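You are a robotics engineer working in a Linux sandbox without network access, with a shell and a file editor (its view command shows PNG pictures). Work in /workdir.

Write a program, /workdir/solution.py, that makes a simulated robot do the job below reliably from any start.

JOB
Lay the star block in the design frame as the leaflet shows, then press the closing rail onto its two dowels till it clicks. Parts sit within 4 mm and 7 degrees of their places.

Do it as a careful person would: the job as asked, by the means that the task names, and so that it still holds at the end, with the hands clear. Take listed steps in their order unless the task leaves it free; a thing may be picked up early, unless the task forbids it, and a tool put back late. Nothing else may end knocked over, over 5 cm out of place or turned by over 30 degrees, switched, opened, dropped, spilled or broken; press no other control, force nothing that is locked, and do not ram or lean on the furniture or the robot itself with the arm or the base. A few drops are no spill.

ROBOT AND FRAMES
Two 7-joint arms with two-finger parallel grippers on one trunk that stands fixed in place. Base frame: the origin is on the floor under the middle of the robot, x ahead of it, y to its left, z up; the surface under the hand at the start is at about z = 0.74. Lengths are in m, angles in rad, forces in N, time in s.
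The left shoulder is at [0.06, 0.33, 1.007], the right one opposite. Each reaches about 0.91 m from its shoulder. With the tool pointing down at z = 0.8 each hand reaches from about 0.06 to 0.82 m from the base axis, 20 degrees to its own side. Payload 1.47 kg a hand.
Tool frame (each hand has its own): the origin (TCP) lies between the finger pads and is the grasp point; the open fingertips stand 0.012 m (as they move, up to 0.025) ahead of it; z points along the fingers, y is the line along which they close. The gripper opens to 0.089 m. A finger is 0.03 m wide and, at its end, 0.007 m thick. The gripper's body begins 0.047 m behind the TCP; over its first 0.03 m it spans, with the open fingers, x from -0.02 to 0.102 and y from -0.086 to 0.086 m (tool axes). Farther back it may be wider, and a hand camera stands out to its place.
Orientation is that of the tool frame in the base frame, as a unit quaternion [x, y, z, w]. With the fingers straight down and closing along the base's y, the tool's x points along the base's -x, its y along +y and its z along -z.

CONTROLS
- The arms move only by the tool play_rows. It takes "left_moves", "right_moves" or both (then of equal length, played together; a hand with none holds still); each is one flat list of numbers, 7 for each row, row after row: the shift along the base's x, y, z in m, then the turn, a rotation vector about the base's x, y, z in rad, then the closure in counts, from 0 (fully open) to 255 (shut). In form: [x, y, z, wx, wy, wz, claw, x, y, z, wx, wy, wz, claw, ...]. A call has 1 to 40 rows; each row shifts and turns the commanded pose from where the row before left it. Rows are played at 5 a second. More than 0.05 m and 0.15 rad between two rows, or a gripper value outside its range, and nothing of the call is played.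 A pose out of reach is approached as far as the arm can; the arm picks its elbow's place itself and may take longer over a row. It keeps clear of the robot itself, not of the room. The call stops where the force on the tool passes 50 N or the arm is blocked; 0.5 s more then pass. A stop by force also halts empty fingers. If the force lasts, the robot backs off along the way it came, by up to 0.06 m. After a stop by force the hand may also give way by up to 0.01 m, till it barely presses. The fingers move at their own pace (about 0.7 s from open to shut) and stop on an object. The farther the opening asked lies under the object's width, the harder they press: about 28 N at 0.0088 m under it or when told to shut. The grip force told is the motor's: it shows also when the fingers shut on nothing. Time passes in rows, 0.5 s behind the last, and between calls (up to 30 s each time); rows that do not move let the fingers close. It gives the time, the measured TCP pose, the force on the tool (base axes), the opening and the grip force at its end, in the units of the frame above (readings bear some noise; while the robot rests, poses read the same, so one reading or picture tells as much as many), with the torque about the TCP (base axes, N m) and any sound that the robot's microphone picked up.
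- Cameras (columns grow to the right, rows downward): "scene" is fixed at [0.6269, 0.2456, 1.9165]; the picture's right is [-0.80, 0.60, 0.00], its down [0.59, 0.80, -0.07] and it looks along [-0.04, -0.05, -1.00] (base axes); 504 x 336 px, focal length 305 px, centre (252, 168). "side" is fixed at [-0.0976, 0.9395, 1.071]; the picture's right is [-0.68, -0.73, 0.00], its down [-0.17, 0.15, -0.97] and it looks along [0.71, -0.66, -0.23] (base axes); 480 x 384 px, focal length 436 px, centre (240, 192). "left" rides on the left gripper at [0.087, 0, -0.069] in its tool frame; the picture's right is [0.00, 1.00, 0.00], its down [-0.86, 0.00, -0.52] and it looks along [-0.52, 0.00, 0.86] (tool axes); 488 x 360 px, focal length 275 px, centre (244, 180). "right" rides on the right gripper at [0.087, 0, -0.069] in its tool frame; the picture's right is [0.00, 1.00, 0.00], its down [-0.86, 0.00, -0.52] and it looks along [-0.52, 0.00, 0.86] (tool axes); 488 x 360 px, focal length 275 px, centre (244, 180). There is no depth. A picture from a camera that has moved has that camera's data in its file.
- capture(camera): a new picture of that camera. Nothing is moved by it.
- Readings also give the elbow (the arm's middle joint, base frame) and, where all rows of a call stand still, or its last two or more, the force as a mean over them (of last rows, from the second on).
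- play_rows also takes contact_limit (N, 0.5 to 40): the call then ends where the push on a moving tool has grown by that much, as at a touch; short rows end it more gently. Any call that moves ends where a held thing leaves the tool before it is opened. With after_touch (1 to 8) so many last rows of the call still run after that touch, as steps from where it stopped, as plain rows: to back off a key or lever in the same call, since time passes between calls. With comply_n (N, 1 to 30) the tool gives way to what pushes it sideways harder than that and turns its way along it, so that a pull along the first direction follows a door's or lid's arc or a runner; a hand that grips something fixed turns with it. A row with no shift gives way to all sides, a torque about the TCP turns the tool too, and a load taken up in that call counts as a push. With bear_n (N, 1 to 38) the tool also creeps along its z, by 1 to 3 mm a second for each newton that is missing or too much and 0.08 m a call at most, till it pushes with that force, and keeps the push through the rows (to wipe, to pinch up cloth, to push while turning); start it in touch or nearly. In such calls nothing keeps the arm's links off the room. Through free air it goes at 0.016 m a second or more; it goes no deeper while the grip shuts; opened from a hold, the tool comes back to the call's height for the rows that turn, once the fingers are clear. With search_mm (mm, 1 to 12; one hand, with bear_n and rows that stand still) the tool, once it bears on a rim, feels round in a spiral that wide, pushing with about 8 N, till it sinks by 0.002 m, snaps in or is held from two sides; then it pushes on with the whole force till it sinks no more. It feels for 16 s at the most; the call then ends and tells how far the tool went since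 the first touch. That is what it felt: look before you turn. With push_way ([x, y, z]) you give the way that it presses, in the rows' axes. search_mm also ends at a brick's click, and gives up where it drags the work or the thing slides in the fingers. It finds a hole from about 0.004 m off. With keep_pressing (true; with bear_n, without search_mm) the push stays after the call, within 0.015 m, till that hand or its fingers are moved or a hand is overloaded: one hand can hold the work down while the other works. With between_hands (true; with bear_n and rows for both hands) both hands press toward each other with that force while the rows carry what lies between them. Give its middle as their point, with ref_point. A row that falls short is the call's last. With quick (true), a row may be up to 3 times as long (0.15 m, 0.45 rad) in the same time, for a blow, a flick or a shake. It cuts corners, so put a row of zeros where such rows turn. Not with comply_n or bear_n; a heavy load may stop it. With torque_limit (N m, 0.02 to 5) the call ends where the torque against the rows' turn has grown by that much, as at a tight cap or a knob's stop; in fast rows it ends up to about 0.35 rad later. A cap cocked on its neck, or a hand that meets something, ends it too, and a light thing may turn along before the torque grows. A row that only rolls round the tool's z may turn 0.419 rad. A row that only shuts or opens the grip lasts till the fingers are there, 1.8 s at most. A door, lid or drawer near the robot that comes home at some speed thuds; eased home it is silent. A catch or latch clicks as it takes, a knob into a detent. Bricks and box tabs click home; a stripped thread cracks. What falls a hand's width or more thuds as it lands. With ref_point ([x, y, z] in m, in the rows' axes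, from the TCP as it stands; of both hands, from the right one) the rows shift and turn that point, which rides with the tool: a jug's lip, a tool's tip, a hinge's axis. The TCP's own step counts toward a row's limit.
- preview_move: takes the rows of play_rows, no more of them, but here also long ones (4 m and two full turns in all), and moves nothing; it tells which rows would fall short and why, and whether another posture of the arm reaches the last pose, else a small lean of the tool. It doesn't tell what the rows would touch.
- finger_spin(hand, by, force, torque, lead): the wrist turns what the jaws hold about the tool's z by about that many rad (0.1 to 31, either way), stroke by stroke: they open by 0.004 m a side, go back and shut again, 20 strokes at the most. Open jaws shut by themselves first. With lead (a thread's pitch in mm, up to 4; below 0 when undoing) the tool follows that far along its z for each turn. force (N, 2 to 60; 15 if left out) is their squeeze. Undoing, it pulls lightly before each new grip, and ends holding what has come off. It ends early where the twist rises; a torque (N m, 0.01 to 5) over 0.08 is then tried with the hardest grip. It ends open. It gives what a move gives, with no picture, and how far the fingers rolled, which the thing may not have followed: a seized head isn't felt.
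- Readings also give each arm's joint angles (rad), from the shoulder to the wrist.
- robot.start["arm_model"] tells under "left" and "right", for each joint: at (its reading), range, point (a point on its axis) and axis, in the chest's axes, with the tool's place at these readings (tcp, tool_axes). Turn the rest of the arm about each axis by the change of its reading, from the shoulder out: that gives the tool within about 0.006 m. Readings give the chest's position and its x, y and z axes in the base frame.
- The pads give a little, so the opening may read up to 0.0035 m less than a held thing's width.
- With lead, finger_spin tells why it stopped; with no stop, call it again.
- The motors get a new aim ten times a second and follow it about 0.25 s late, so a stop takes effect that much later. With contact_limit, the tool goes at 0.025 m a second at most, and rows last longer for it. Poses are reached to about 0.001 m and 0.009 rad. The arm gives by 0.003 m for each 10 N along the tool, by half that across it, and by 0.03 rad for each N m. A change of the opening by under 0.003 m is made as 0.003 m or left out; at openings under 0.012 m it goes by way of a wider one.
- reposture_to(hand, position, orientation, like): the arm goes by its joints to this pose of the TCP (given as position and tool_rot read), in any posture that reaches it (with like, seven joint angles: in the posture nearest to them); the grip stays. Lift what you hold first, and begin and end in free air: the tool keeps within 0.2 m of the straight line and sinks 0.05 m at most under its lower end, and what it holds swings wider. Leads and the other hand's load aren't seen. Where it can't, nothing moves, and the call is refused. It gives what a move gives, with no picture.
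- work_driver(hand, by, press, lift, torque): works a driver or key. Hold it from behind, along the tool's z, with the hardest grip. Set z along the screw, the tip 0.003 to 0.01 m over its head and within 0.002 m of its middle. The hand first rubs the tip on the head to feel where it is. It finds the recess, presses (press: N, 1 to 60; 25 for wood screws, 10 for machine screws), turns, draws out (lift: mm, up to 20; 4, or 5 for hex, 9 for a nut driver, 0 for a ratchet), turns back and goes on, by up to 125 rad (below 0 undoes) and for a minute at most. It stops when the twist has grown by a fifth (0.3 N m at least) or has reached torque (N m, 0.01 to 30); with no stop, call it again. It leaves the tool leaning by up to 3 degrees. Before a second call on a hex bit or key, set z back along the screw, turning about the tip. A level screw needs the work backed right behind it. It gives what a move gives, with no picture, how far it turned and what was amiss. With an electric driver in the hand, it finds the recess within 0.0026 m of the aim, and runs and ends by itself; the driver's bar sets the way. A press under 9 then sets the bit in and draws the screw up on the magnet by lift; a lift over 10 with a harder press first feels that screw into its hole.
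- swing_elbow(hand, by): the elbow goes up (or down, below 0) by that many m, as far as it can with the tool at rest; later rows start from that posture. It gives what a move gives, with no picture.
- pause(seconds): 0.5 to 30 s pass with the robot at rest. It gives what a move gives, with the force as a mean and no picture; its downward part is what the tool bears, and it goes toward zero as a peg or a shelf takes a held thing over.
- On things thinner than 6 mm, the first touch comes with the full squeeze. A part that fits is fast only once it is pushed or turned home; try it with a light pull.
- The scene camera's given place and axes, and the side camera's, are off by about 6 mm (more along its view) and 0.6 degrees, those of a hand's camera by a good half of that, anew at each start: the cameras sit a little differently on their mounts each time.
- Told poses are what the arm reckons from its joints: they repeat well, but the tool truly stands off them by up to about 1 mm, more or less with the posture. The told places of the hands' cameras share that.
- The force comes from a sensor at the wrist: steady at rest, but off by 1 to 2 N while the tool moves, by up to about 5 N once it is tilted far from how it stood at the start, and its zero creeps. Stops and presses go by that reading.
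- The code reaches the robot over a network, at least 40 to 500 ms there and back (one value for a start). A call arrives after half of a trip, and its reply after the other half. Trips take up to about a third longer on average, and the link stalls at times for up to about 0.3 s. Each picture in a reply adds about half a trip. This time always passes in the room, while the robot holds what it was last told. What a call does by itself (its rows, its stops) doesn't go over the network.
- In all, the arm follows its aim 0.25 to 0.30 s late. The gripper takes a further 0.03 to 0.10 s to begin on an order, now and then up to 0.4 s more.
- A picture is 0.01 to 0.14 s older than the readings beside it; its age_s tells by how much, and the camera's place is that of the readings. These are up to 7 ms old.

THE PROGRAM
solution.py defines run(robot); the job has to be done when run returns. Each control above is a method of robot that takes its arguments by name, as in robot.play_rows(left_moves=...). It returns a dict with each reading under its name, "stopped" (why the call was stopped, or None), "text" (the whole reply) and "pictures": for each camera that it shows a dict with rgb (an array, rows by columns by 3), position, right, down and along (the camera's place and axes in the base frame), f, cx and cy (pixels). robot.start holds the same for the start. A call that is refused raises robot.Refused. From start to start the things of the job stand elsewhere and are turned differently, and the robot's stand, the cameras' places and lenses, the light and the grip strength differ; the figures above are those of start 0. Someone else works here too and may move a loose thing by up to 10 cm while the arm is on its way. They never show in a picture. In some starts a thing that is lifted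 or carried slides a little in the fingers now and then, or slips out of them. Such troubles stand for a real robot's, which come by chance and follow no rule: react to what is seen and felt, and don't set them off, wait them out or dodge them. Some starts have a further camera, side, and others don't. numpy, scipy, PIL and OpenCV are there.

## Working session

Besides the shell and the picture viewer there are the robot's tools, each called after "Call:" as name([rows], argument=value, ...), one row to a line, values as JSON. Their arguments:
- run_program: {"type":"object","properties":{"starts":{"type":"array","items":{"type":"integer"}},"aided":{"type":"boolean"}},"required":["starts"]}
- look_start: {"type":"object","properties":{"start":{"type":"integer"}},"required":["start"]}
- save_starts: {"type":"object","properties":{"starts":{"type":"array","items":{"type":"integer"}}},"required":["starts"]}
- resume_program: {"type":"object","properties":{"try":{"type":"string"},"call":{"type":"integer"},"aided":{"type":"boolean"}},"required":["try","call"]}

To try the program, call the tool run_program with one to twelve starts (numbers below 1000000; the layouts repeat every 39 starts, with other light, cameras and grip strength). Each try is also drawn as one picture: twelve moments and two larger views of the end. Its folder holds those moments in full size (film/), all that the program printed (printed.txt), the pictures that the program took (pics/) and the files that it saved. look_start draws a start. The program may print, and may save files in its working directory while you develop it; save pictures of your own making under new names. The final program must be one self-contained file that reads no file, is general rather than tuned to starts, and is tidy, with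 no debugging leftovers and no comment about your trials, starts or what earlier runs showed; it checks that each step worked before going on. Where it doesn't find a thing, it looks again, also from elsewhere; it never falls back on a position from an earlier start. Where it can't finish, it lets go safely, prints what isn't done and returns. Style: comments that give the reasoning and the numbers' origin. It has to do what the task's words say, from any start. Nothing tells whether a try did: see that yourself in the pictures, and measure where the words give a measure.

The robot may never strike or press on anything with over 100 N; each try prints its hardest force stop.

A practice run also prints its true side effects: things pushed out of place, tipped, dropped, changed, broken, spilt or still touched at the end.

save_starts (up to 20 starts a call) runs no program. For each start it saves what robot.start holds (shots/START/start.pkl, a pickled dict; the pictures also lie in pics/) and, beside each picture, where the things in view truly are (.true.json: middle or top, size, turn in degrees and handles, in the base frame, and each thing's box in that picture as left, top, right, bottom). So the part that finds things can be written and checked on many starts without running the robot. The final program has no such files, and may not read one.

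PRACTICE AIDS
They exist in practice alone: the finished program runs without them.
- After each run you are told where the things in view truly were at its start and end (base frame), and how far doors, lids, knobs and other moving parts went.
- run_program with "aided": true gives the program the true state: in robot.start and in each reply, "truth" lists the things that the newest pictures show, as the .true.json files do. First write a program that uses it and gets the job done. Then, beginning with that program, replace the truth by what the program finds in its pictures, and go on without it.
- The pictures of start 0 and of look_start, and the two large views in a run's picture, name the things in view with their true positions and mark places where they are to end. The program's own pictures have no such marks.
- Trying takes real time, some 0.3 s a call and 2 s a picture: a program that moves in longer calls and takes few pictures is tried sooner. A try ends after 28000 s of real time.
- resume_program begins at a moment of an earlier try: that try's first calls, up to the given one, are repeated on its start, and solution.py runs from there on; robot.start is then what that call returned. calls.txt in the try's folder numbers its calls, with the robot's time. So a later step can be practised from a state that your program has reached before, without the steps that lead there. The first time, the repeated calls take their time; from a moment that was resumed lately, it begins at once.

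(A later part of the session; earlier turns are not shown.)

```bash
cd /workdir && cat src/f_job.py src/z_debug.py
```

```text
# ---------------------------------------------------------------- the job

STEPS = SLOTS + [("rail", RAIL_PLACE)]
RAIL_STEP = len(SLOTS)
KINDS = ("blue", "yellow", "red", "white", "rail")
# From 0.44 m up, views of these points cover what the left and the right hand can reach.
SURVEY = ([(0.42, 0.22), (0.50, 0.60), (0.72, 0.40)], [(0.42, -0.22), (0.75, -0.18)])


def apart(a, b):
    return np.linalg.norm(a.p[:2] - b.p[:2])


def cheapest(plans):
    return min(filter(None, plans), key=lambda plan: plan.cost, default=None)


def in_place(step, pose, closed):
    """The job allows 4 mm and 7 degrees. Until the rail has closed the frame,
    1 mm and 2 degrees of that are left for the camera's error, and its place must be free."""
    kind, slot = STEPS[step]
    shape = SHAPES[kind]
    pose = shape.turned_like(pose, slot)
    middle = np.r_[shape.outline.mean(0), 0]
    shift = np.linalg.norm((pose(middle) - slot(middle))[:2])
    turn = abs(wrap(pose.yaw - slot.yaw))
    if closed:
        return shift < 4 * MM and turn < 7 * DEG
    return shift < 3 * MM and turn < 5 * DEG and footprint(shape, pose)[:, 0].min() > DOWEL_X + RAIL_WIDTH / 2


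def aim_for(step):
    """Patches go about 1 mm toward the walls, which leaves room for the later ones and the rail."""
    kind, slot = STEPS[step]
    row, column = np.round(slot.p[:2] / CELL)
    return slot if kind == "rail" else slot.shifted(np.array([0.85 - 0.25 * row, 0.6 * column, 0]) * MM)


class Job:
    def __init__(self, robot):
        self.arms = [Arm(robot, side) for side in ("left", "right")]
        self.troubles = (Setback, robot.Refused)
        self.frame = self.leaflet = None
        self.views, self.surveys = [], 0   # the last survey's pictures
        self.loose = []    # fits of the things that still lie about
        self.laid = {}     # for each step that is done, the thing's pose in the frame
        self.failed = []   # tool poses tried in vain for the present step
        self.lost = True   # something is not where it was thought to be, which calls for a survey
        self.presses = 0

    # ------------------------------------------------------------ what is where

    def laid_things(self, frame, but=None):
        """(shape, pose) pairs; like the frame below, 1 mm low so as not to hide a neighbour's edge."""
        return [(SHAPES[STEPS[step][0]], frame * pose.raised(-MM)) for step, pose in self.laid.items() if step != but]

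    def fixtures(self):
        return [(FRAME, self.frame.raised(-MM)), (LEAFLET, self.leaflet * LEAFLET_AXES), *self.laid_things(self.frame)]

    def obstacles(self, but):
        return self.fixtures() + [(SHAPES[thing.kind], thing.pose) for thing in self.loose if thing is not but]

    def on_frame(self, thing):
        return np.abs(self.frame.inv()(thing.pose.p)[:2]).max() < OUTER + 0.01

    def is_laid(self, thing):
        """Compared in the picture, where an error of depth doesn't count."""
        pivot, view = SHAPES[thing.kind].pivot, thing.view
        return any(np.linalg.norm(view.project((self.frame * pose)(pivot)) - view.project(thing.pose(pivot)))
                   < 0.014 * view.pixels_per_metre(thing.pose.p)
                   for step, pose in self.laid.items() if STEPS[step][0] == thing.kind)

    def grounded(self, found):
        """Depth is the least sure part of a fit, most of all on the narrow rail. But nothing
        lies under the table top, and away from the frame the rail lies on a board at the highest."""
        z, sight = found.pose.p[2], found.pose.p - found.view.camera.p
        highest = TABLE_Z + BOARD_THICK if found.kind == "rail" and not self.on_frame(found) else np.inf
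        found.pose = found.pose.shifted(sight / sight[2] * (np.clip(z, TABLE_Z, highest) - z))
        return found

    def note(self, found):
        """A new sighting replaces older ones of the same thing."""
        self.loose = [old for old in self.loose
                      if old.kind != found.kind or apart(old.pose, found.pose) > 0.6 * SHAPES[old.kind].radius]
        if not self.is_laid(found):
            self.loose.append(found)

    def notice(self, view, middle, half):
        """Forgets loose things that this view shows to be gone, and notes those around middle."""
        fixtures = self.fixtures()

        def gone(thing):
            face = thing.pose(SHAPES[thing.kind].face)
            return view.sees(face, fixtures).mean() > 0.7 and view.likeness(thing.kind, face, fixtures) < 0.3

        self.loose = [thing for thing in self.loose if not gone(thing)]
        for kind in KINDS:
            for found in find_things(view, kind, middle, half, self.frame, fixtures):
                self.note(self.grounded(found))

    def free_spots(self, kind, yaw, count):
        """(cost, pose) on the best places of bare table where a thing can wait; best turned to yaw."""
        shape, obstacles, spots = SHAPES[kind], self.obstacles(None), []
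        for x, y in np.mgrid[0.31:0.47:0.05, -0.2:0.41:0.05].reshape(2, -1).T:   # near the robot, so in easy reach
            spot = flat(x, y, TABLE_Z, yaw)
            area = spot(shape.face * [1.3, 1.3, 0])
            bare = max(view.likeness("table", area) for view in self.views)
            crowd = sum(crowding(area + offset, obstacles) for offset in ring(0.02))
            spots.append((10 * (1 - bare) + crowd + 2 * np.hypot(x - 0.39, y - 0.05), spot))
        turns = (0,) if shape is RAIL else (0, 45 * DEG, -45 * DEG, 90 * DEG, -90 * DEG, np.pi)
        return [(cost + 0.4 * abs(turn), pose) for cost, spot in sorted(spots, key=lambda pair: pair[0])[:count]
                for turn in turns for pose in shape.turns(spot * flat(0, 0, 0, turn))]

    # ------------------------------------------------------------ getting about

    def travel(self, arm, goal):
        """With the other arm parked. Where the straight way brushes the leaflet
        or leaves the arm's reach, it is bent back toward the robot."""
        for other in self.arms:
            if other is not arm or arm.flipped():
                other.park()
        stops = [goal]
        if self.leaflet is not None:
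            points = hand_points(arm.opening)
            if arm.load:
                points = np.r_[points, arm.held(SHAPES[arm.load].prisms[0].corners)]
            to_leaflet, inward = (self.leaflet * LEAFLET_AXES).inv(), self.leaflet.R[:, 0]

            def room(pose):
                clearance = LEAFLET.distance((to_leaflet * pose)(points)).min()
                return min(clearance - 0.03, STRETCH_LIMIT - arm.stretch(pose), 0)

            ends = (arm.pose, goal)
            for line in np.arange(max(end.p @ inward for end in ends), 0.25, -0.03):
                corners = [end.shifted(min(line - end.p @ inward, 0) * inward) for end in ends]
                if min(map(room, arm.way(*corners))) > min(map(room, ends)) - MM:
                    stops = [corner for corner, end in zip(corners, ends) if apart(corner, end) > MM] + [goal]
                    break
        for stop in stops:
            arm.move(stop)

    def look_at(self, arm, point, distance, *attitude):
        self.travel(arm, arm.viewpoint(point, distance, *attitude))
        return arm.look()

    def nearest_arm(self, point):
        return min(self.arms, key=lambda arm: np.linalg.norm(point - arm.shoulder))

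    # ------------------------------------------------------------ looking about

    def survey(self):
        """Looks over the whole table with shut fingers, from other places each time."""
        shift = ring(0.07)[self.surveys * 3 % 7]
        self.surveys += 1
        views = []
        for arm, points in zip(self.arms, SURVEY):
            arm.set_opening(0)
            views += [self.look_at(arm, np.r_[xy, TABLE_Z] + shift, 0.44) for xy in points]
        known = self.frame if self.laid else None
        fits = filter(None, (find_frame(view, view.camera.p, 0.4, known, self.laid_things) for view in views))
        found = max(fits, key=lambda f: f.support * min(len(f.points), 200), default=None)
        if found is None or found.support < 0.4:
            raise Setback("the design frame is not to be seen")
        if self.frame is None or not found.pose.near(self.frame, 0.015, 4 * DEG):
            self.frame = flat(*found.pose.p[:2], FLOOR_Z, found.pose.yaw)
        self.leaflet = find_leaflet(views, self.frame)
        self.views, self.loose, self.lost = views, [], False
        for view in views:
            self.notice(view, view.camera.p, 0.4)

    def calibrate(self, arm):
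        """A camera sits about 4 mm off its told place. Seen from several sides, the frame shows which way."""
        arm.set_opening(FULL_OPENING)
        attitudes = np.array([(-110, 0), (-30, 30), (20, 0), (110, 0)]) * DEG
        views = [self.look_at(arm, self.frame.p, 0.26, *attitude) for attitude in attitudes]
        frame = self.frame
        for depths in ((0, 7, -7, 14, -14), (0,)):   # the second round starts from the first one's mount
            fits = [fit_frame(view, frame, depths=depths) for view in views]
            fits = [found for found in fits if found.support > 0.5 and len(found.points) > 50]
            if len(fits) < 3:
                self.lost = True
                raise Setback("the design frame is not where it was")
            mount, frame, worst = camera_mount(fits)
            for view in views:
                view.camera = view.told * mount
        if worst > 3 * MM:
            raise Setback("the views of the design frame disagree")
        # Each arm errs by about 1 mm in its own way; much more than that, and the frame has been moved.
        if all(other.bias is None for other in self.arms) or not frame.near(self.frame, 6 * MM, 1.5 * DEG):
            self.frame = frame
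        arm.mount, arm.bias = mount, frame.p - self.frame.p

    def track_frame(self, arm, view):
        """The frame's pose in this view. A narrow search can't jump to a neighbouring
        edge; a wide one counts only if it fits clearly better, as after a shove."""
        def contents(frame):
            load = [(SHAPES[arm.load], view.tool * arm.held)] if arm.load else []
            return load + self.laid_things(frame)

        guess = self.frame.shifted(arm.bias)
        found = fit(view, "frame", guess, (1.5, 1.5, 1, 0.2, 0.2, 0.4), contents(guess), 1.2 * MM)
        searches = (lambda: fit_frame(view, guess, contents(guess)),
                    lambda: find_frame(view, guess.p, 0.15, guess, contents))
        for search in searches:
            wide = search() if found.support < 0.65 else None
            if wide and wide.support > max(found.support + 0.15, 0.6) and len(wide.points) > 60:
                found = wide
                self.frame = flat(*(wide.pose.p - arm.bias)[:2], self.frame.p[2], wide.pose.yaw)
        if found.support < 0.4:
            self.lost = True
            raise Setback("the design frame is not where it was")
        return found.pose

    def check_laid(self, view, frame, step):
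        """Whether the view shows this step's thing in its place; its pose is kept if so."""
        kind = STEPS[step][0]
        others = [(FRAME, frame.raised(-MM)), *self.laid_things(frame, step)]
        guess = frame * self.laid[step]
        found = best_fit(view, kind, [guess], (5, 5, 0.7, 1, 1, 8), others, 4 * MM)
        pose = frame.inv() * found.pose
        seen = found.support > 0.55 and found.colour > 0.7 and found.share > 0.3
        good = seen and in_place(step, pose, RAIL_STEP in self.laid)
        if good:
            self.laid[step] = flat(*pose.p[:2], 0, pose.yaw)
        return good

    def inspect(self):
        """Looks the frame over from above. What three views fail to show in its place counts as not laid."""
        arm, doubted = self.nearest_arm(self.frame.p), set(self.laid)
        arm.set_opening(FULL_OPENING)
        for twist in (0, 70 * DEG, -70 * DEG):
            view = self.look_at(arm, self.frame.p, 0.26, twist, 20 * DEG)
            frame = self.track_frame(arm, view)
            doubted = {step for step in doubted if not self.check_laid(view, frame, step)}
            if not doubted:
                break
        for step in doubted:
            del self.laid[step]
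        self.notice(view, self.frame.p, 0.2)

    # ------------------------------------------------------------ taking

    def plan(self, step, things):
        """The best way to bring one of the things to its place, or first to where it is easier to take."""
        kind, slot = STEPS[step]
        place = self.frame * slot

        def best(things, goals):
            return cheapest(choose_plan(self.arms, t, goals(t.kind), self.obstacles(t), self.failed) for t in things)

        direct = best([t for t in things if t.kind == kind], lambda kind: [(0, p) for p in SHAPES[kind].turns(place)])
        if direct and direct.cost < 3.5:
            return direct
        # A way round by the table takes a second pick, and has to be clearly better.
        return cheapest([direct, best(things, lambda kind: [
            (cost + 2 + 0.5 * len(self.failed), spot) for cost, spot in self.free_spots(kind, place.yaw, 3)])])

    def approach(self, step):
        """Brings a hand over a thing for this step, and gives the plan once it has seen it from there."""
        kind, view = STEPS[step][0], None
        for _ in range(6):
            # Whatever lies astray in the frame has to go first.
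            things = [t for t in self.loose if self.on_frame(t)] or [t for t in self.loose if t.kind == kind]
            plan = (self.plan(step, [t for t in things if t.view is view]) if view else None) or self.plan(step, things)
            if plan is None:
                self.lost = True
                raise Setback(f"no {kind} part is to be seen within reach")
            arm = plan.arm
            if plan.thing.view is view and arm.hovers_over(plan.grip):
                return plan
            arm.set_opening(plan.grasp.opening)
            self.travel(arm, plan.grip.backed(HOVER))
            view = arm.look()
            self.loose.remove(plan.thing)
            self.notice(view, plan.thing.pose.p, 0.14)
        raise Setback(f"the {kind} part is not where it was")

    def close_in(self, plan):
        """Takes a last look from just behind the grasp, and gives the thing's pose."""
        arm, thing, grasp = plan.arm, plan.thing, plan.grasp
        arm.set_opening(grasp.opening)
        for _ in range(3):
            aim = thing.pose * grasp.pick
            arm.move(aim.backed(CLOSE))
            thing = self.grounded(fit_loose(arm.look(), thing.kind, thing.pose, self.fixtures()))
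            if thing.score < 1.2 or thing.colour < 0.6 or not thing.pose.near(plan.thing.pose, 0.012, 20 * DEG):
                break
            if (thing.pose * grasp.pick).near(aim, 5 * MM, 10 * DEG):
                return thing.pose
        raise Setback(f"the {thing.kind} part has moved")

    def pick(self, plan):
        arm, kind, grasp = plan.arm, plan.thing.kind, plan.grasp
        lying = self.close_in(plan)
        grip = lying * grasp.pick
        if grasp.roll:
            # The lower finger rises by 2 mm as it closes; the arm, sprung by that much, makes up for it.
            arm.feel(grip.raised(-4 * MM), 3)
            arm.glide(arm.pose.raised(-2 * MM))
        elif not arm.feel(grip, 5, 3 * MM) and not arm.pose.near(grip, 3 * MM, 3 * DEG):
            raise Setback(f"the fingers met something on their way to the {kind} part")
        self.loose.remove(plan.thing)
        arm.load, arm.origin = kind, lying
        arm.held = grasp.hold.inv() if grasp.roll else arm.pose.inv() * lying
        arm.set_opening(0, now=True)
        if not arm.holds():
            raise Setback(f"the fingers missed the {kind} part")
        level = flat(*lying.p[:2], CARRY_Z, lying.yaw) * arm.held.inv()
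        arm.move(level if arm.reaches(level) and not grasp.roll else arm.pose.raised(CARRY_Z - lying.p[2]))
        self.check_load(arm)

    def check_load(self, arm):
        """A load may slide between the fingers, so its pose there is measured before each use."""
        if not arm.holds():
            raise Setback("the part slipped out of the fingers")
        view = arm.look()
        found = fit_held(view, arm.load, view.tool * arm.held)
        if found.score < 1.0 or found.colour < 0.35:   # the hand's shadow dulls the colour
            raise Setback("the part is not where it should be in the fingers")
        arm.held = view.tool.inv() * found.pose
        return view

    # ------------------------------------------------------------ putting

    def carry(self, arm, goal):
        self.travel(arm, goal.raised(CARRY_Z - goal.p[2]) * arm.held.inv())

    def set_down(self, arm, spot):
        kind = arm.load
        self.carry(arm, spot)
        arm.feel(spot.raised(-3 * MM) * arm.held.inv(), 3, 3 * MM)
        arm.release()
        self.notice(arm.look(), spot.p, SHAPES[kind].radius + 0.06)

    def sight(self, arm):
        """Measures load and frame in one picture, which cancels most of the arm's own error."""
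        return self.track_frame(arm, self.check_load(arm))

    def way_in(self, step):
        """Where to lower a patch: shifted toward free floor, if possible 3.5 mm from walls and neighbours."""
        kind, aim = STEPS[step][0], aim_for(step)
        if kind == "rail":
            return aim
        shifts = np.mgrid[-12:12.1:0.25, -12:12.1:0.25].reshape(2, -1).T * MM
        others = WALLS + [disc(DOWEL_RADIUS, *top[:2]) for top in DOWEL_TOPS]
        others += [footprint(shape, pose) for shape, pose in self.laid_things(Pose())]
        lack = [np.maximum(3.5 * MM - gaps(footprint(SHAPES[kind], aim), other, shifts), 0) for other in others]
        return aim.shifted(np.r_[shifts[(np.square(lack).sum(0) + 0.002 * (shifts ** 2).sum(1)).argmin()], 0])

    def hover(self, arm, frame, target):
        """Brings the load to a pose in the frame, measuring and correcting. Gives the frame as last seen."""
        for _ in range(3):
            arm.move(frame * target * arm.held.inv())
            frame = self.sight(arm)
            load, goal = arm.pose * arm.held, frame * target
            if apart(load, goal) < 0.9 * MM and load.near(goal, 2.5 * MM, 1.5 * DEG):
                break
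        return frame

    def lower(self, arm, frame, entry):
        """Lowers the load into the frame. If it meets an edge above the floor, it is lifted and aimed anew."""
        # The dowels rub in the rail's holes with about 4 N. Until it is pressed, their
        # catches hold it 4 mm above the floor; on their tips it stands 9 to 12 mm high.
        rail = arm.load == "rail"
        above, force, floor = (DOWEL_HEIGHT + 4 * MM, 7, 6.5 * MM) if rail else (WALL_HEIGHT + 5 * MM, 3, 2.8 * MM)

        def is_down():
            return (frame.inv() * arm.pose * arm.held).p[2] < floor

        for nudge in ring(1.2 * MM)[[0, 0, 1, 3, 5]]:
            frame = self.hover(arm, frame, entry.shifted(nudge).raised(above))
            arm.feel(frame * entry.shifted(nudge).raised(-3 * MM) * arm.held.inv(), force, 1.5 * MM)
            if rail and not is_down():
                arm.send(STILL, bear_n=12, search_mm=4, push_way=[0, 0, -1])
            if is_down():
                return frame
        raise Setback(f"the {arm.load} part does not go into its place")

    def slide(self, arm, goal):
        """Moves a patch that has touched the floor level to its goal; neighbours that are in the way yield."""
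        for lift in (0.5 * MM, 0, 0):
            load = arm.pose * arm.held
            if not lift and apart(load, goal) < 0.6 * MM:
                break
            level = flat(*goal.p[:2], lift, goal.yaw) * flat(*load.p[:2], 0, load.yaw).inv()
            if not arm.feel(level * arm.pose, 3, MM):
                break

    def set_in(self, arm, step, goal):
        kind, slot = STEPS[step]
        turn = flat(0, 0, 0, SHAPES[kind].turned_like(slot, self.frame.inv() * goal).yaw - slot.yaw)
        entry = self.way_in(step) * turn
        self.carry(arm, self.frame * entry)
        frame = self.lower(arm, self.sight(arm), entry)
        if kind != "rail":
            self.slide(arm, frame * aim_for(step) * turn)
        arm.release()
        self.laid[step] = aim_for(step)
        view = arm.look()
        if not self.check_laid(view, self.track_frame(arm, view), step):
            self.inspect()
            if step not in self.laid:
                raise Setback(f"the {kind} part does not lie in its place")

    def lay(self, step):
        plan = self.approach(step)
        self.failed += [plan.grip, plan.drop]
        self.pick(plan)
        if plan.goal.p[2] < TABLE_Z + FLOOR_HEIGHT / 2:
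            self.set_down(plan.arm, plan.goal)
        else:
            self.set_in(plan.arm, step, plan.goal)
            self.failed = []

    # ------------------------------------------------------------ closing

    def clicked(self):
        return any(word in sound for arm in self.arms for sound in arm.sounds for word in ("snap", "click"))

    def press_rail(self):
        """The rail would slide in the pads, so shut fingertips press it: in the middle, then over each dowel."""
        along = (0, DOWEL_Y, -DOWEL_Y)[self.presses % 3]
        self.presses += 1
        top = self.frame * RAIL_PLACE * flat(along, 0, RAIL_HEIGHT + fingertip(0), 0)
        arm = self.nearest_arm(top.p)
        tool = min((Pose(top.p, tool_axes(turn.yaw)) for turn in RAIL.turns(top)), key=lambda p: abs(arm.twist(p)))
        arm.set_opening(0)
        self.travel(arm, tool.raised(0.04))
        arm.move(tool.raised(0.012))
        unloaded = arm.force
        arm.feel(tool.raised(-4 * MM), 4)
        for _ in range(25):
            push = arm.force - unloaded
            if self.clicked() or push[2] > 44:   # the robot stops by itself at 50 N
                break
            # 2 mm add about 4 N. The arm bows sideways under that, so it yields to the side force.
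            arm.play([(*push[:2] / 6 * MM, -2 * MM, 0, 0, 0), np.zeros(6), np.zeros(6)])
        arm.move(tool.raised(HOVER))
        if not self.clicked():
            raise Setback("the rail has not clicked")

    # ------------------------------------------------------------ the whole

    def missing(self):
        return [step for step in range(len(STEPS)) if step not in self.laid]

    def put_away(self, arm):
        """Sets a load down on bare table, or else where it came from."""
        lying = arm.pose * arm.held
        arm.move(arm.pose.raised(max(CARRY_Z - lying.p[2], 0)))
        yaw = self.frame.yaw + np.pi / 2 if arm.load == "rail" else lying.yaw
        spots = self.free_spots(arm.load, yaw, 25) + [(4, arm.origin)]
        points, obstacles = hand_points(arm.opening + PLAY_TO_LEAVE), self.obstacles(None)

        def cost(option):
            tool = option[1] * arm.held.inv()
            return option[0] + strain(arm, tool, 0.05) + crowding(tool(points), obstacles)

        self.set_down(arm, arm.origin if arm.stuck else min(spots, key=cost)[1])

    def free_hands(self):
        """Afterwards no hand holds or touches anything."""
        for arm in self.arms:
            if arm.holds():
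                self.put_away(arm)
            elif arm.load or arm.pose.p[2] < CARRY_Z + 0.04:
                arm.release()
                self.notice(arm.look(), arm.pose.p, 0.2)
            if arm.stuck:
                arm.park()

    def work(self):
        """Goes on from whatever is known to be done."""
        self.free_hands()
        if self.lost:
            self.survey()
        for arm in reversed(self.arms):
            if arm.bias is None:
                self.calibrate(arm)
        if self.laid or self.failed:
            self.inspect()
        for _ in range(2 * len(STEPS)):   # a part may have to be set down once for a better grasp
            if not self.missing():
                break
            self.lay(self.missing()[0])
            if self.missing() == [RAIL_STEP] and not self.failed:
                self.inspect()
        else:
            raise Setback("no grasp serves for the next part")
        if not self.clicked():
            self.press_rail()
        self.inspect()
        if self.missing():
            raise Setback("a part has left its place")

    def let_go(self):
        """Leaves both hands empty and at rest, whatever else fails."""
        with contextlib.suppress(*self.troubles):
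            self.free_hands()
        for arm in self.arms:
            with contextlib.suppress(*self.troubles):
                if arm.holds():   # nowhere to take it: straight down onto whatever is there
                    arm.feel(arm.pose.raised(TABLE_Z - (arm.pose * arm.held).p[2]), 3, 3 * MM)
                    arm.release()
                arm.park()

    def undone(self):
        parts = [f"{STEPS[step][0]} part (step {step + 1} of {len(STEPS)}) not laid" for step in self.missing()]
        return parts + ([] if self.clicked() else ["rail not clicked home"])


def run(robot):
    job = Job(robot)
    for _ in range(30):
        try:
            job.work()
            outcome = "Done: the star block is laid and the rail has clicked home."
            break
        except job.troubles as why:
            print(f"Looking again: {why}.")
    else:
        outcome = f"Not done: {'; '.join(job.undone()) or 'the finished block could not be checked'}."
    job.let_go()
    print(outcome)


# ---------------------------------------------------------------- development only
import pickle, time, traceback
np.set_printoptions(suppress=True, precision=1, linewidth=200)
_log = open("log.txt", "w"); _views = []; _T = {"t": 0, "truth": []}
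def L(*a): print("%6.1f" % _T["t"], *a, file=_log, flush=True)
def PS(P): return "%s y%.1f t%.1f" % (P.p * 1e3, P.yaw / DEG, P.tilt / DEG)
Fit.__repr__ = lambda s: "%s %s sup %.2f out %.2f col %.2f mark %.2f share %.2f n %d" % (s.kind, PS(s.pose), s.support, s.outline, s.colour, s.mark, s.share, len(s.points))
_listen = Arm.listen
def listen(self, r):
    _T["t"] = r.get("t", _T["t"])
    for l in r["text"].splitlines():
        if l.startswith("heard"): L("SOUND", l)
    if "truth" in r and r.get("pictures"): _T["truth"] = r["truth"]
    if r.get("pictures") and self.side in r["pictures"] and r is not self.robot.start:
        c = dict(r["pictures"][self.side]); c.update(side=self.side, tool=(self.pose.p, self.pose.R), opening=self.opening, mount=(self.mount.p, self.mount.R), table=self.table_colour, truth=r.get("truth"), t=_T["t"], load=self.load, held=(self.held.p, self.held.R) if self.load else None)
        _views.append(c); L("  look", len(_views) - 1, self.side)
    return _listen(self, r)
Arm.listen = listen
def _wrap(owner, name, after=None, before=None):
    f = getattr(owner, name) if owner else globals()[name]
    def g(*a, **k):
        if before: before(*a, **k)
        r = f(*a, **k)
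        if after: after(r, *a, **k)
        return r
    setattr(owner, name, g) if owner else globals().__setitem__(name, g)
_depth = [0]
def _quiet(name):
    f = globals()[name]
    def g(*a, **k):
        _depth[0] += 1
        try: r = f(*a, **k)
        finally: _depth[0] -= 1
        if not _depth[0] and r is not None and r != []: L("    ", name, r)
        return r
    globals()[name] = g
for n in ("fit", "fit_held", "fit_loose", "fit_frame", "find_things", "find_frame"): _quiet(n)
_wrap(Arm, "feel", lambda r, a, goal, *x: L("  feel", "free" if r else "TOUCH", (a.pose.p - goal.p) * 1e3, "F", a.force, "w %.1f" % (a.opening * 1e3)))
_wrap(Arm, "move", lambda r, a, goal: L("  move", a.side, PS(goal), "err", (a.pose.p - goal.p) * 1e3, "%.1f" % (np.linalg.norm(rotvec(a.pose.R @ goal.R.T)) / DEG), "w %.1f" % (a.opening * 1e3)))
_wrap(Job, "pick", before=lambda j, p: L("PICK", p.thing.kind, p.arm.side, "cost %.1f pitch %.0f twist %.0f>%.0f roll %.0f" % (p.cost, p.grasp.pick.tilt / DEG, p.arm.twist(p.grip) / DEG, p.arm.twist(p.drop) / DEG, p.grasp.roll / DEG), PS(p.thing.pose), "to", PS(p.goal)))
_wrap(Job, "lay", before=lambda j, s: L("LAY", s, STEPS[s][0], "loose", "".join(t.kind[0] for t in j.loose)))
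_wrap(Job, "check_laid", lambda r, j, v, fr, s: L("  CHECK", s, r, PS(STEPS[s][1].inv() * j.laid[s]) if r else ""))
_wrap(Job, "survey", lambda r, j: L("SURVEY frame", PS(j.frame), "leaflet", PS(j.leaflet), "".join(t.kind[0] for t in j.loose)))
_wrap(Job, "inspect", before=lambda j: L("INSPECT"))
_wrap(Job, "free_hands", before=lambda j: L("FREE"))
_wrap(Job, "press_rail", before=lambda j: L("PRESS"))
_wrap(None, "camera_mount", lambda r, fits: L("MOUNT", r[0].p * 1e3, rotvec(r[0].R) / DEG, PS(r[1]), "worst %.1f" % (r[2] * 1e3), len(fits)))
_wrap(Arm, "park", before=lambda a: a.pose.near(a.rest, 0.02, 0.2) or L("  park", a.side, "FLIPPED" if a.flipped() else "", np.array(a.joints)))
_wrap(Arm, "send", lambda r, a, rows, **k: r and "as much as" not in r and L("  STOP", r[:110], a.pose.p * 1e3))
_wrap(Arm, "set_opening", lambda r, a, o, now=False: now and o == 0 and L("  grip w %.1f" % (a.opening * 1e3), a.force))
_wrap(Job, "slide", lambda r, j, a, g: L("  slid", (g.inv() * a.pose * a.held).p * 1e3))
_wrap(Arm, "play", lambda r, a, rows, **k: L("  press F", a.force, a.pose.p * 1e3) if a.force[2] > 7 else None)
_init = Setback.__init__
def _si(self, *a): _init(self, *a); L("SETBACK", *a)
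Setback.__init__ = _si
_run = run
def run(robot):
    try: _run(robot)
    except Exception: traceback.print_exc(); traceback.print_exc(file=_log)
    finally:
        for c in _views: c["rgb"] = cv2.imencode(".png", c["rgb"])[1]
        pickle.dump(_views, open("views.pkl", "wb")); _log.flush(); print("t", _T["t"], "views", len(_views))
```

```bash
cd /workdir && cat src/c_vision.py
```

```text
# ---------------------------------------------------------------- pictures

def ramp(x, zero, one):
    return np.clip((x - zero) / (one - zero), 0, 1)


def band(x, low, high, soft):
    return ramp(x, low - soft, low + soft) * ramp(x, high + soft, high - soft)


# Likeness (0 to 1) of a pixel to each material, from its warmth (log R/B),
# greenness (log G over the mean of R and B) and log brightness, all taken
# relative to the table top, which cancels the camera's cast and exposure.
# The limits lie midway between materials; white is nearest to the grey felt.
COLOURS = {
    "blue": lambda w, g, b: ramp(w, -0.39, -0.52),
    "yellow": lambda w, g, b: ramp(w, 0.40, 0.65) * ramp(g, 0.04, 0.14),
    "red": lambda w, g, b: ramp(g, -0.085, -0.15),
    "white": lambda w, g, b: (ramp(w + 0.1 * b, -0.35, -0.30) * ramp(w, -0.07, -0.15)
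                              * band(g, -0.08, 0.0, 0.02) * ramp(b, -1.0, -0.8)),
    "rail": lambda w, g, b: band(w, 0.075, 0.55, 0.04) * band(g, -0.03, 0.12, 0.015),
    "frame": lambda w, g, b: ramp(w, 0.0, 0.08) * band(g, -0.12, -0.025, 0.015) * ramp(b, -0.2, -0.35),
    "table": lambda w, g, b: band(w, -0.08, 0.07, 0.02) * band(g, -0.035, 0.035, 0.01) * ramp(b, -0.6, -0.4),
}
WOOD = "rail"   # the knobs and dowels are of the rail's wood


def fingertip(opening):
    """The tips ride on 55 mm links: 25 mm ahead of the TCP at 18 mm opening, 12 mm at full."""
    return np.sqrt(0.055 ** 2 - (opening / 2 - 0.009) ** 2) - 0.030


def finger_prisms(opening):
    """Each finger's end, its thicker root and its linkage, in the tool frame."""
    prisms = []
    for side in (1, -1):
        for back, thick, half in ((0, 7 * MM, 15 * MM), (19 * MM, 12 * MM, 16 * MM), (48 * MM, 26 * MM, 19 * MM)):
            y0, y1 = sorted((side * opening / 2, side * (opening / 2 + thick)))
            prisms.append(Prism(rect(-half, half, y0, y1), -0.07, fingertip(opening) - back))
    return prisms


class View:
    """One picture of a hand camera, with the camera's and the tool's pose."""

    def __init__(self, picture, tool, mount, opening, table_colour):
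        self.rgb = picture["rgb"].astype(np.float32)
        self.f = picture["f"]
        self.centre = np.array([picture["cx"], picture["cy"]]) - 0.5   # in array indices
        u, _, vt = np.linalg.svd(np.array([picture[k] for k in ("right", "down", "along")]).T)
        self.told = Pose(picture["position"], u @ vt)
        self.tool, self.camera = tool, self.told * mount
        self.clear = np.ones(self.rgb.shape[:2], np.float32)   # 0 on the fingers
        for prism in finger_prisms(opening):
            hull = cv2.convexHull(self.project(self.tool(prism.corners)).round().astype(np.int32))
            cv2.fillConvexPoly(self.clear, hull, 0)
        self.clear = cv2.erode(self.clear, np.ones((9, 9)))
        log = np.log(cv2.GaussianBlur(self.rgb, (0, 0), 0.8) + 4)
        tone = np.dstack([log[..., 0] - log[..., 2], log[..., 1] - log[..., ::2].mean(2), log.mean(2)])
        self.table_colour = self.find_table_colour(tone, table_colour)
        self.tone = tone - self.table_colour
        self.maps = {}

    def find_table_colour(self, tone, known):
        """At first the commonest colour of the picture's brighter half; later only what is close to that."""
        pixels = tone[::3, ::3][self.clear[::3, ::3] > 0]
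        if known is None:
            pixels = pixels[pixels[:, 2] > np.median(pixels[:, 2])]
            known = max(pixels[::40], key=lambda p: (np.abs(pixels[:, :2] - p[:2]) < [0.03, 0.015]).all(1).sum())
        for _ in range(2):
            like = pixels[(np.abs(pixels - known) < [0.05, 0.025, 0.6]).all(1)]
            if len(like) > 600:
                known = np.r_[np.median(like[:, :2], 0), np.percentile(like[:, 2], 60)]
        return known

    def project(self, points):
        q = (points - self.camera.p) @ self.camera.R
        return self.centre + self.f * q[..., :2] / np.maximum(q[..., 2:], 1e-3)

    def pixels_per_metre(self, point):
        return self.f / np.linalg.norm(point - self.camera.p)

    @staticmethod
    def sample(image, uv):
        """An image's values at pixels; 0 outside it."""
        values = cv2.remap(image, uv.reshape(len(uv), -1, 2).astype(np.float32), None, cv2.INTER_LINEAR)
        return values.reshape(uv.shape[:-1] + image.shape[2:])

    def colour(self, kind, uv):
        """From +1 (of that colour) to -1 (not); 0 on the fingers and outside the picture."""
        if kind not in self.maps:
            likeness = COLOURS[kind](*self.tone.transpose(2, 0, 1))
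            self.maps[kind] = ((2 * likeness - 1) * self.clear).astype(np.float32)
        return self.sample(self.maps[kind], uv)

    def sees(self, points, others=()):
        """Which points are in the picture and not behind the fingers or the (shape, pose) others."""
        uv = self.project(points)
        seen = ((uv > 3) & (uv < np.array(self.rgb.shape[1::-1]) - 4)).all(1)
        seen[seen] = self.clear[tuple(uv[seen].round().astype(int).T[::-1])] > 0
        for shape, pose in others:
            back = pose.inv()
            seen[seen] = ~shape.hides(back(points[seen]), back(self.camera.p), 0.6 * MM)
        return seen

    def likeness(self, kind, points, others=()):
        """The mean likeness (0 to 1) to a colour of those points that show."""
        points = points[self.sees(points, others)]
        return 0.5 + self.colour(kind, self.project(points)).mean() / 2 if len(points) else 0.0


# ---------------------------------------------------------------- fitting shapes to edges

class Edges:
    """The samples of a shape that show in a view, and searches across them.

    For a search by colour these are the samples on the outline, otherwise all.
    A side face under 2.5 px wide blurs its two edges into one, which counts less.
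    """

    def __init__(self, view, shape, pose, others, outline):
        eye = pose.inv()(view.camera.p)
        sight = eye - shape.points
        side = (sight * shape.normals).sum(1) / (sight ** 2).sum(1) * np.abs(shape.rise) * view.f
        if outline:
            chosen = np.where(side > 0, shape.rise > 0, shape.rise < 0)
        else:
            chosen = (shape.rise <= 0) | (side > 2.5)
        thin = (side > 0.6) & (side <= 2.5) & (not outline)
        chosen &= view.sees(pose(shape.points), others)
        chosen[chosen] = ~shape.hides(shape.points[chosen], eye, -0.3 * MM)
        self.view, self.weights = view, np.where(thin, 0.15, 1.0)[chosen]
        self.points = (shape.points + np.outer(thin * shape.rise / 2, UP))[chosen]
        self.on_body, self.on_top, self.line = shape.on_body[chosen], shape.rise[chosen] < 0, shape.rise[chosen] == 0
        self.uv = view.project(pose(self.points))
        self.along = view.project(pose(self.points + 1.2 * MM * shape.directions[chosen])) - self.uv
        # An anticlockwise outline runs clockwise in the picture, so this points outward.
        self.across = self.along[:, ::-1] * [-1, 1] / (np.linalg.norm(self.along, axis=1)[:, None] + 1e-9)

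    def strips(self, half):
        """Offsets of up to half px across each sample, and the pixels of a strip along them."""
        steps = np.arange(-int(2 * half), int(2 * half) + 1) / 2
        return steps, (self.uv[:, None, None] + self.across[:, None, None] * steps[:, None, None]
                       + self.along[:, None, None] * np.linspace(-1, 1, 5)[:, None])

    def colour_ends(self, kind, reach):
        """Offsets that leave the most of the colour inside; prints on the cloth don't upset this."""
        steps, grid = self.strips(reach)
        own, wood = self.view.colour(kind, grid).mean(2), self.view.colour(WOOD, grid).mean(2)
        profile = np.where(self.on_body[:, None], np.maximum(own, 0.35 * wood - 0.65), wood)
        inside = np.cumsum(profile, 1) - 0.1 * np.abs(steps)
        return steps[inside.argmax(1)] + 0.25, np.ones(len(inside), bool)

    def contrast_peaks(self, reach):
        """Offsets of the nearest strong step, or dark line, and whether there is one."""
        steps, grid = self.strips(reach + 3)
        profile = self.view.sample(self.view.rgb, grid).mean(2)
        score = np.pad(np.linalg.norm(profile[:, 4:] - profile[:, :-4], axis=2), ((0, 0), (2, 2)))
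        # A top face ends where its own colour is left, not at a neighbour's edge across a dark gap.
        unlike = np.linalg.norm(profile[self.on_top] - profile[self.on_top, :4].mean(1, keepdims=True), axis=2)
        score[self.on_top, 2:-2] = unlike[:, 4:] - unlike[:, :-4]
        light = profile[self.line].sum(2)
        score[self.line] = np.pad(np.minimum(light[:, 6:], light[:, :-6]) - light[:, 3:-3], ((0, 0), (3, 3)))
        peak = (score >= np.roll(score, 1, 1)) & (score > np.roll(score, -1, 1)) & (np.abs(steps) <= reach)
        best = (score * peak * np.exp(-0.5 * (steps / reach) ** 2)).argmax(1).clip(1, len(steps) - 2)
        k = np.arange(len(best))
        a, b, c = score[k, best - 1], score[k, best], score[k, best + 1]
        # The parabola through three scores places the peak; 9 grey levels stand above the grain.
        return steps[best] + 0.25 * (a - c) / np.minimum(a - 2 * b + c, -1e-6), peak[k, best] & (b > 9)

    def add_button(self, pose, offsets, found):
        """The button's middle, where it shows within 4 mm, counts as two strong samples. It settles the tilt."""
        places = np.mgrid[-4:4.1:0.2, -4:4.1:0.2].reshape(2, -1).T * MM
        holes, wood = (self.view.sample(self.view.tone, self.view.project(
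            pose(at_height(places, KNOB_TOP)[:, None] + at_height(marks, 0))))[..., 2]
            for marks in (BUTTON_HOLES, BUTTON_RING))
        darker = wood.min(1) - holes.mean(1)
        middle, seen = pose(KNOB_TOP * UP), pose(np.r_[places[darker.argmax()], KNOB_TOP])
        self.points, self.across = np.r_[self.points, [KNOB_TOP * UP] * 2], np.r_[self.across, np.eye(2)]
        self.uv, self.weights = np.r_[self.uv, [self.view.project(middle)] * 2], np.r_[self.weights, 10, 10]
        return np.r_[offsets, self.view.project(seen) - self.uv[-1]], np.r_[found, [darker.max() > 0.12] * 2]

    def errors(self, points, offsets):
        """Distances (px) of points from the edges at these offsets, and their gradients by the points."""
        view = self.view
        q = (points - view.camera.p) @ view.camera.R
        slope = np.c_[self.across, -(self.across * q[:, :2]).sum(1) / q[:, 2]] * view.f / q[:, 2:]
        return ((view.project(points) - self.uv) * self.across).sum(1) - offsets, slope @ view.camera.R.T


class Fit:
    """A thing's pose in a picture, and how well the picture bears it out (each 0 to 1).

    share: how much of its top face shows; colour: of that face; support: edges that
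    agree; outline: where its colour ends as it should; mark: its knob, or the rail's end.
    """

    def __init__(self, view, kind, pose, others):
        shape = SHAPES[kind]
        self.view, self.kind, self.pose = view, kind, pose
        edges, rim = (Edges(view, shape, pose, others, outline) for outline in (False, True))
        self.points = edges.points
        self.share = view.sees(pose(shape.face), others).mean()
        self.colour = view.likeness(kind, pose(shape.face), [(shape, pose.shifted(-MM * pose.R[:, 2])), *others])
        self.support = self.outline = self.mark = 0.0
        if len(edges.points) >= 8:
            offsets, found = edges.contrast_peaks(2.0)
            self.support = np.average(found * np.exp(-0.5 * (offsets / 0.8) ** 2), weights=edges.weights)
        if shape is not FRAME and rim.on_body.sum() >= 8:
            agree = np.abs(rim.colour_ends(kind, 7.0)[0]) < 1.8 + 0.6 * MM * view.pixels_per_metre(pose.p)
            self.outline = agree.mean()
            ends = np.abs(rim.points[:, 0]) > RAIL_HALF - MM
            self.mark = (agree[ends].sum() / max(ends.sum(), 4) if shape is RAIL else
                         view.likeness(WOOD, pose(at_height(disc(3 * MM), KNOB_TOP)), others))
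        self.score = self.support + self.outline


def fit(view, kind, guess, spread, others=(), reach=8 * MM, axes=np.eye(3), coloured=True):
    """Moves a shape from a guess, up to about reach off, until its edges lie on the picture's.

    spread says how far it may well lie from the guess: three shifts (mm) and
    three turns (degrees) along the axes. Colour draws it near, contrast places it.
    """
    shape, pose = SHAPES[kind], guess
    stiffness = np.kron(np.eye(2), axes.T) / (np.array(spread) * np.repeat([MM, DEG], 3))[:, None]
    stiffness = stiffness.T @ stiffness
    stages = [(reach * share, coloured and kind != "frame") for share in (1, 1, 0.8, 0.6, 0.4)]
    for stage_reach, by_colour in stages + [(MM, False), (0.0, False)]:
        edges = Edges(view, shape, pose, others, by_colour)
        if len(edges.points) < 8:
            continue
        pixels = max(3.0 if by_colour else 2.0, stage_reach * view.pixels_per_metre(pose.p))
        offsets, found = edges.colour_ends(kind, pixels) if by_colour else edges.contrast_peaks(pixels)
        if KNOB in shape.prisms:
            offsets, found = edges.add_button(pose, offsets, found)
        scale = 0.3 * pixels   # errors beyond this count less and less
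        for _ in range(3):
            points, pivot = pose(edges.points), pose(shape.pivot)
            errors, slope = edges.errors(points, offsets)
            weights = found * edges.weights / (1 + (errors / scale) ** 2) / (1.5 * scale) ** 2
            J = np.c_[slope, np.cross(points - pivot, slope)]
            off = np.r_[pivot - guess(shape.pivot), rotvec(pose.R @ guess.R.T)]
            step = -np.linalg.solve(J.T @ (J * weights[:, None]) + stiffness, J.T @ (weights * errors) + stiffness @ off)
            R = rot(step[3:]) @ pose.R
            pose = Pose(pivot + step[:3] - R @ shape.pivot, R)
    return Fit(view, kind, pose, others)


def best_fit(view, kind, guesses, *details, **options):
    """Tries guesses in turn until the picture bears one out well."""
    fits = []
    for guess in guesses:
        fits.append(fit(view, kind, guess, *details, **options))
        if fits[-1].support > 0.8 and (kind == "frame" or fits[-1].outline > 0.8):
            break
    return max(fits, key=lambda f: f.score)


def ring(radius):
    """No offset, then six level offsets all round."""
    return np.r_[np.zeros((1, 3)), at_height(disc(radius, sides=6), 0)]


def fit_frame(view, guess, others=(), depths=(0,)):
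    """The frame's edges run side by side, so a fit must start within 3 mm; depths (mm) shift it along the view."""
    guesses = [guess.shifted(d + depth * MM * view.camera.R[:, 2]) for d in ring(5 * MM) for depth in depths]
    return best_fit(view, "frame", guesses, (4, 4, 4, 0.4, 0.4, 2), others, 3 * MM)


def fit_loose(view, kind, guess, others=()):
    """A loose thing lies flat, or leans on a board's edge; then one corner of a triangle is like another."""
    if kind == "rail":
        # Its roll hardly shows, and the closing pads undo what there is of it.
        # Its shadow on the table has much the same colour, so contrast alone gets a try too.
        fits = [fit(view, kind, guess, (30, 30, 4, 0.1, 3, 30), others, reach, guess.R, coloured)
                for reach, coloured in ((8 * MM, True), (3 * MM, False))]
        return max(fits, key=lambda f: f.score)
    guesses = [guess] + [Pose(guess.p, rot(turn) @ guess.R) for turn in ring(15 * DEG)[1:]]
    if SHAPES[kind] is TRIANGLE:
        guesses += [guess * flat(0, 0, 0, turn) for turn in (135 * DEG, -135 * DEG)]
    return best_fit(view, kind, guesses, (30, 30, 4, 10, 10, 30), others)


def fit_held(view, kind, guess):
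    """The flat pads fix a held thing across them, but it may slide and turn between them."""
    across, upright = view.tool.R[:, 1], guess.R[:, 2]
    axes = np.c_[unit(np.cross(across, upright)), across, upright]
    pivot = SHAPES[kind].pivot
    turns = [rot(axes @ turn * 18 * DEG) @ guess.R for turn in ([0, 0, 0], [0, 0, 1], [0, 0, -1], [0, 1, 0], [0, -1, 0])]
    guesses = [Pose(guess(pivot) - R @ pivot, R) for R in turns]
    spread = (5, 0.5, 1.5, 0.5, 3, 0.5) if kind == "rail" else (3, 0.5, 2, 1, 6, 8)
    return best_fit(view, kind, guesses[:1] if kind == "rail" else guesses, spread, reach=6 * MM, axes=axes)


def camera_mount(fits):
    """The camera's true pose on its told one: that under which all views agree on the frame.

    Gives it with the frame's pose and the worst disagreement that is left.
    """
    def errors(x):
        mount, frame, gaps = Pose(x[:3], rot(x[3:6])), flat(*x[6:]), []
        for f in fits:
            points = f.points[np.linspace(0, len(f.points) - 1, 20).astype(int)]
            seen = f.view.told * mount * f.view.camera.inv() * f.pose
            gaps += list((seen(points) - frame(points)).ravel() / (3 * MM))
        # The mount is off by about 4 mm, more along its view, and 0.4 degrees; the table's height is given.
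        return np.r_[gaps, x[:3] / MM / [4, 4, 7], x[3:6] / (0.4 * DEG), (x[8] - FLOOR_Z) / (1.5 * MM)]

    first = fits[0].pose
    result = least_squares(errors, np.r_[np.zeros(6), first.p, first.yaw], x_scale=MM)
    return Pose(result.x[:3], rot(result.x[3:6])), flat(*result.x[6:]), 3 * MM * np.abs(result.fun[:-7]).max()


# ---------------------------------------------------------------- searching the table

PIXEL = 2 * MM   # of the top-down maps


def square_grid(half):
    steps = np.arange(-int(half / PIXEL), int(half / PIXEL) + 1) * PIXEL
    return np.dstack(np.meshgrid(steps, steps, indexing="ij"))


def matches(view, kind, middle, half, template, radius, yaws):
    """Lays a colour's map on the level plane through middle and gives the best places in it.

    template(points) gives where the colour is and where it is not, about a place.
    """
    xy = square_grid(half) + middle[:2]
    image = view.colour(kind, view.project(at_height(xy.reshape(-1, 2), middle[2])).reshape(xy.shape)) / 2
    if image.clip(0).sum() < 25:
        return []
    scores = []
    for yaw in yaws:
        inside, around = template(square_grid(radius) @ rot_z(yaw)[:2, :2])
        kernel = (inside / inside.sum() - around / around.sum()).astype(np.float32)
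        scores.append(cv2.filter2D(image, -1, kernel))
    best, which = np.max(scores, 0), np.argmax(scores, 0)
    peaks = np.argwhere((best > 0.3) & (best == cv2.dilate(best, np.ones((21, 21)))))
    peaks = sorted(map(tuple, peaks), key=lambda ij: -best[ij])
    return [flat(*xy[ij], middle[2], yaws[which[ij]]) for ij in peaks]


def plausible(found):
    """Outline, colour and, on a patch, the wooden knob must all be there: the quilt has none."""
    lies = found.pose.tilt < 50 * DEG and -0.01 < found.pose.p[2] - TABLE_Z < 0.045
    pure = found.colour > (0.9 if found.kind == "rail" else 0.75)   # a board's rim is of the same wood
    return lies and pure and found.share > 0.55 and found.score > 1.4 and found.mark > 0.35


def find_things(view, kind, middle, half, frame, others=()):
    """All things of a kind that lie within half (m) of middle in this view, the clearest first."""
    shape = SHAPES[kind]

    def template(points):
        out = beyond(shape.outline, points)
        return ramp(out, 0, -2 * MM), band(out, 3 * MM, 9 * MM, MM)

    def resting(top):
        """The pose under a top face; over the frame, the same sight line ends higher."""
        sight = top.p - view.camera.p
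        higher = top.shifted(sight / sight[2] * FLOOR_HEIGHT)
        return (higher if np.abs(frame.inv()(higher.p)[:2]).max() < OUTER else top).raised(-shape.top)

    level = np.r_[middle[:2], TABLE_Z + BOARD_THICK / 2 + shape.top]
    yaws = np.arange(0, 360 / shape.symmetry, 3 if shape is RAIL else 10) * DEG
    places = [place for place in map(resting, matches(view, kind, level, half, template, shape.radius + 0.012, yaws))
              if view.likeness(kind, place(shape.face)) > 0.55 and view.sees(place(shape.face), others).mean() > 0.5]
    fits = [fit_loose(view, kind, place, others) for place in places[:8]]
    things = []
    for found in sorted(filter(plausible, fits), key=lambda f: -f.score - f.colour):
        if all(np.linalg.norm(found.pose.p - t.pose.p) > 0.6 * shape.radius for t in things):
            things.append(found)
    return things


def find_frame(view, middle, half, known, contents):
    """The frame is a brown ring; the side with the two pale dowels is the open one.

    Once it is known, it is taken to face about as before, since contents(pose) may hide its marks.
    """
    def template(points):
        out = np.abs(points).max(-1)
        return band(out, INNER, OUTER, MM), band(out, 0.08, 0.09, MM) + band(out, 0.124, 0.134, MM)

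    top = np.r_[middle[:2], FLOOR_Z + WALL_HEIGHT / 2]
    for place in matches(view, "frame", top, half, template, 0.19, np.arange(0, 90, 2) * DEG)[:1]:
        guess = flat(*place.p[:2], FLOOR_Z, place.yaw)
        turns = SQUARE.turns(guess) if known is None else [SQUARE.turned_like(guess, known)]
        fits = [fit_frame(view, turn, contents(turn)) for turn in turns]
        return max(fits, key=lambda f: f.support + 0.1 * view.likeness(WOOD, f.pose(DOWEL_TOPS)))
    return None


def find_leaflet(views, frame):
    """The leaflet's footprint behind the frame: white paper rises from its foot, and
    at its sides some view shows bare table just outside it, but none just inside."""
    def foot(inset):
        return at_height(np.c_[np.full(20, inset), np.linspace(-0.19, 0.19, 20)], 0)

    def sides(inset):
        return np.array([[x, s * (LEAFLET_HALF - inset), 0] for x in np.linspace(0.01, 0.12, 12) for s in (1, -1)])

    def shown(kind, points):
        return np.array([view.colour(kind, view.project(places[:, None] + points)) for view in views])

    step = 7 * MM
    places, best = frame(at_height(np.mgrid[0.08:0.36:step, -0.15:0.15:step].reshape(2, -1).T, -FLOOR_HEIGHT)), []
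    for yaw in frame.yaw + np.arange(-24, 25, 3) * DEG:
        turn = rot_z(yaw).T
        score = sum(sign * (shown("white", foot(sign * step) @ turn).sum((0, 2))
                            - shown("table", sides(sign * step) @ turn).max(0).sum(1)) for sign in (1, -1))
        best.append((score.max(), flat(*places[score.argmax()], yaw)))
    return max(best, key=lambda pair: pair[0])[1]
```

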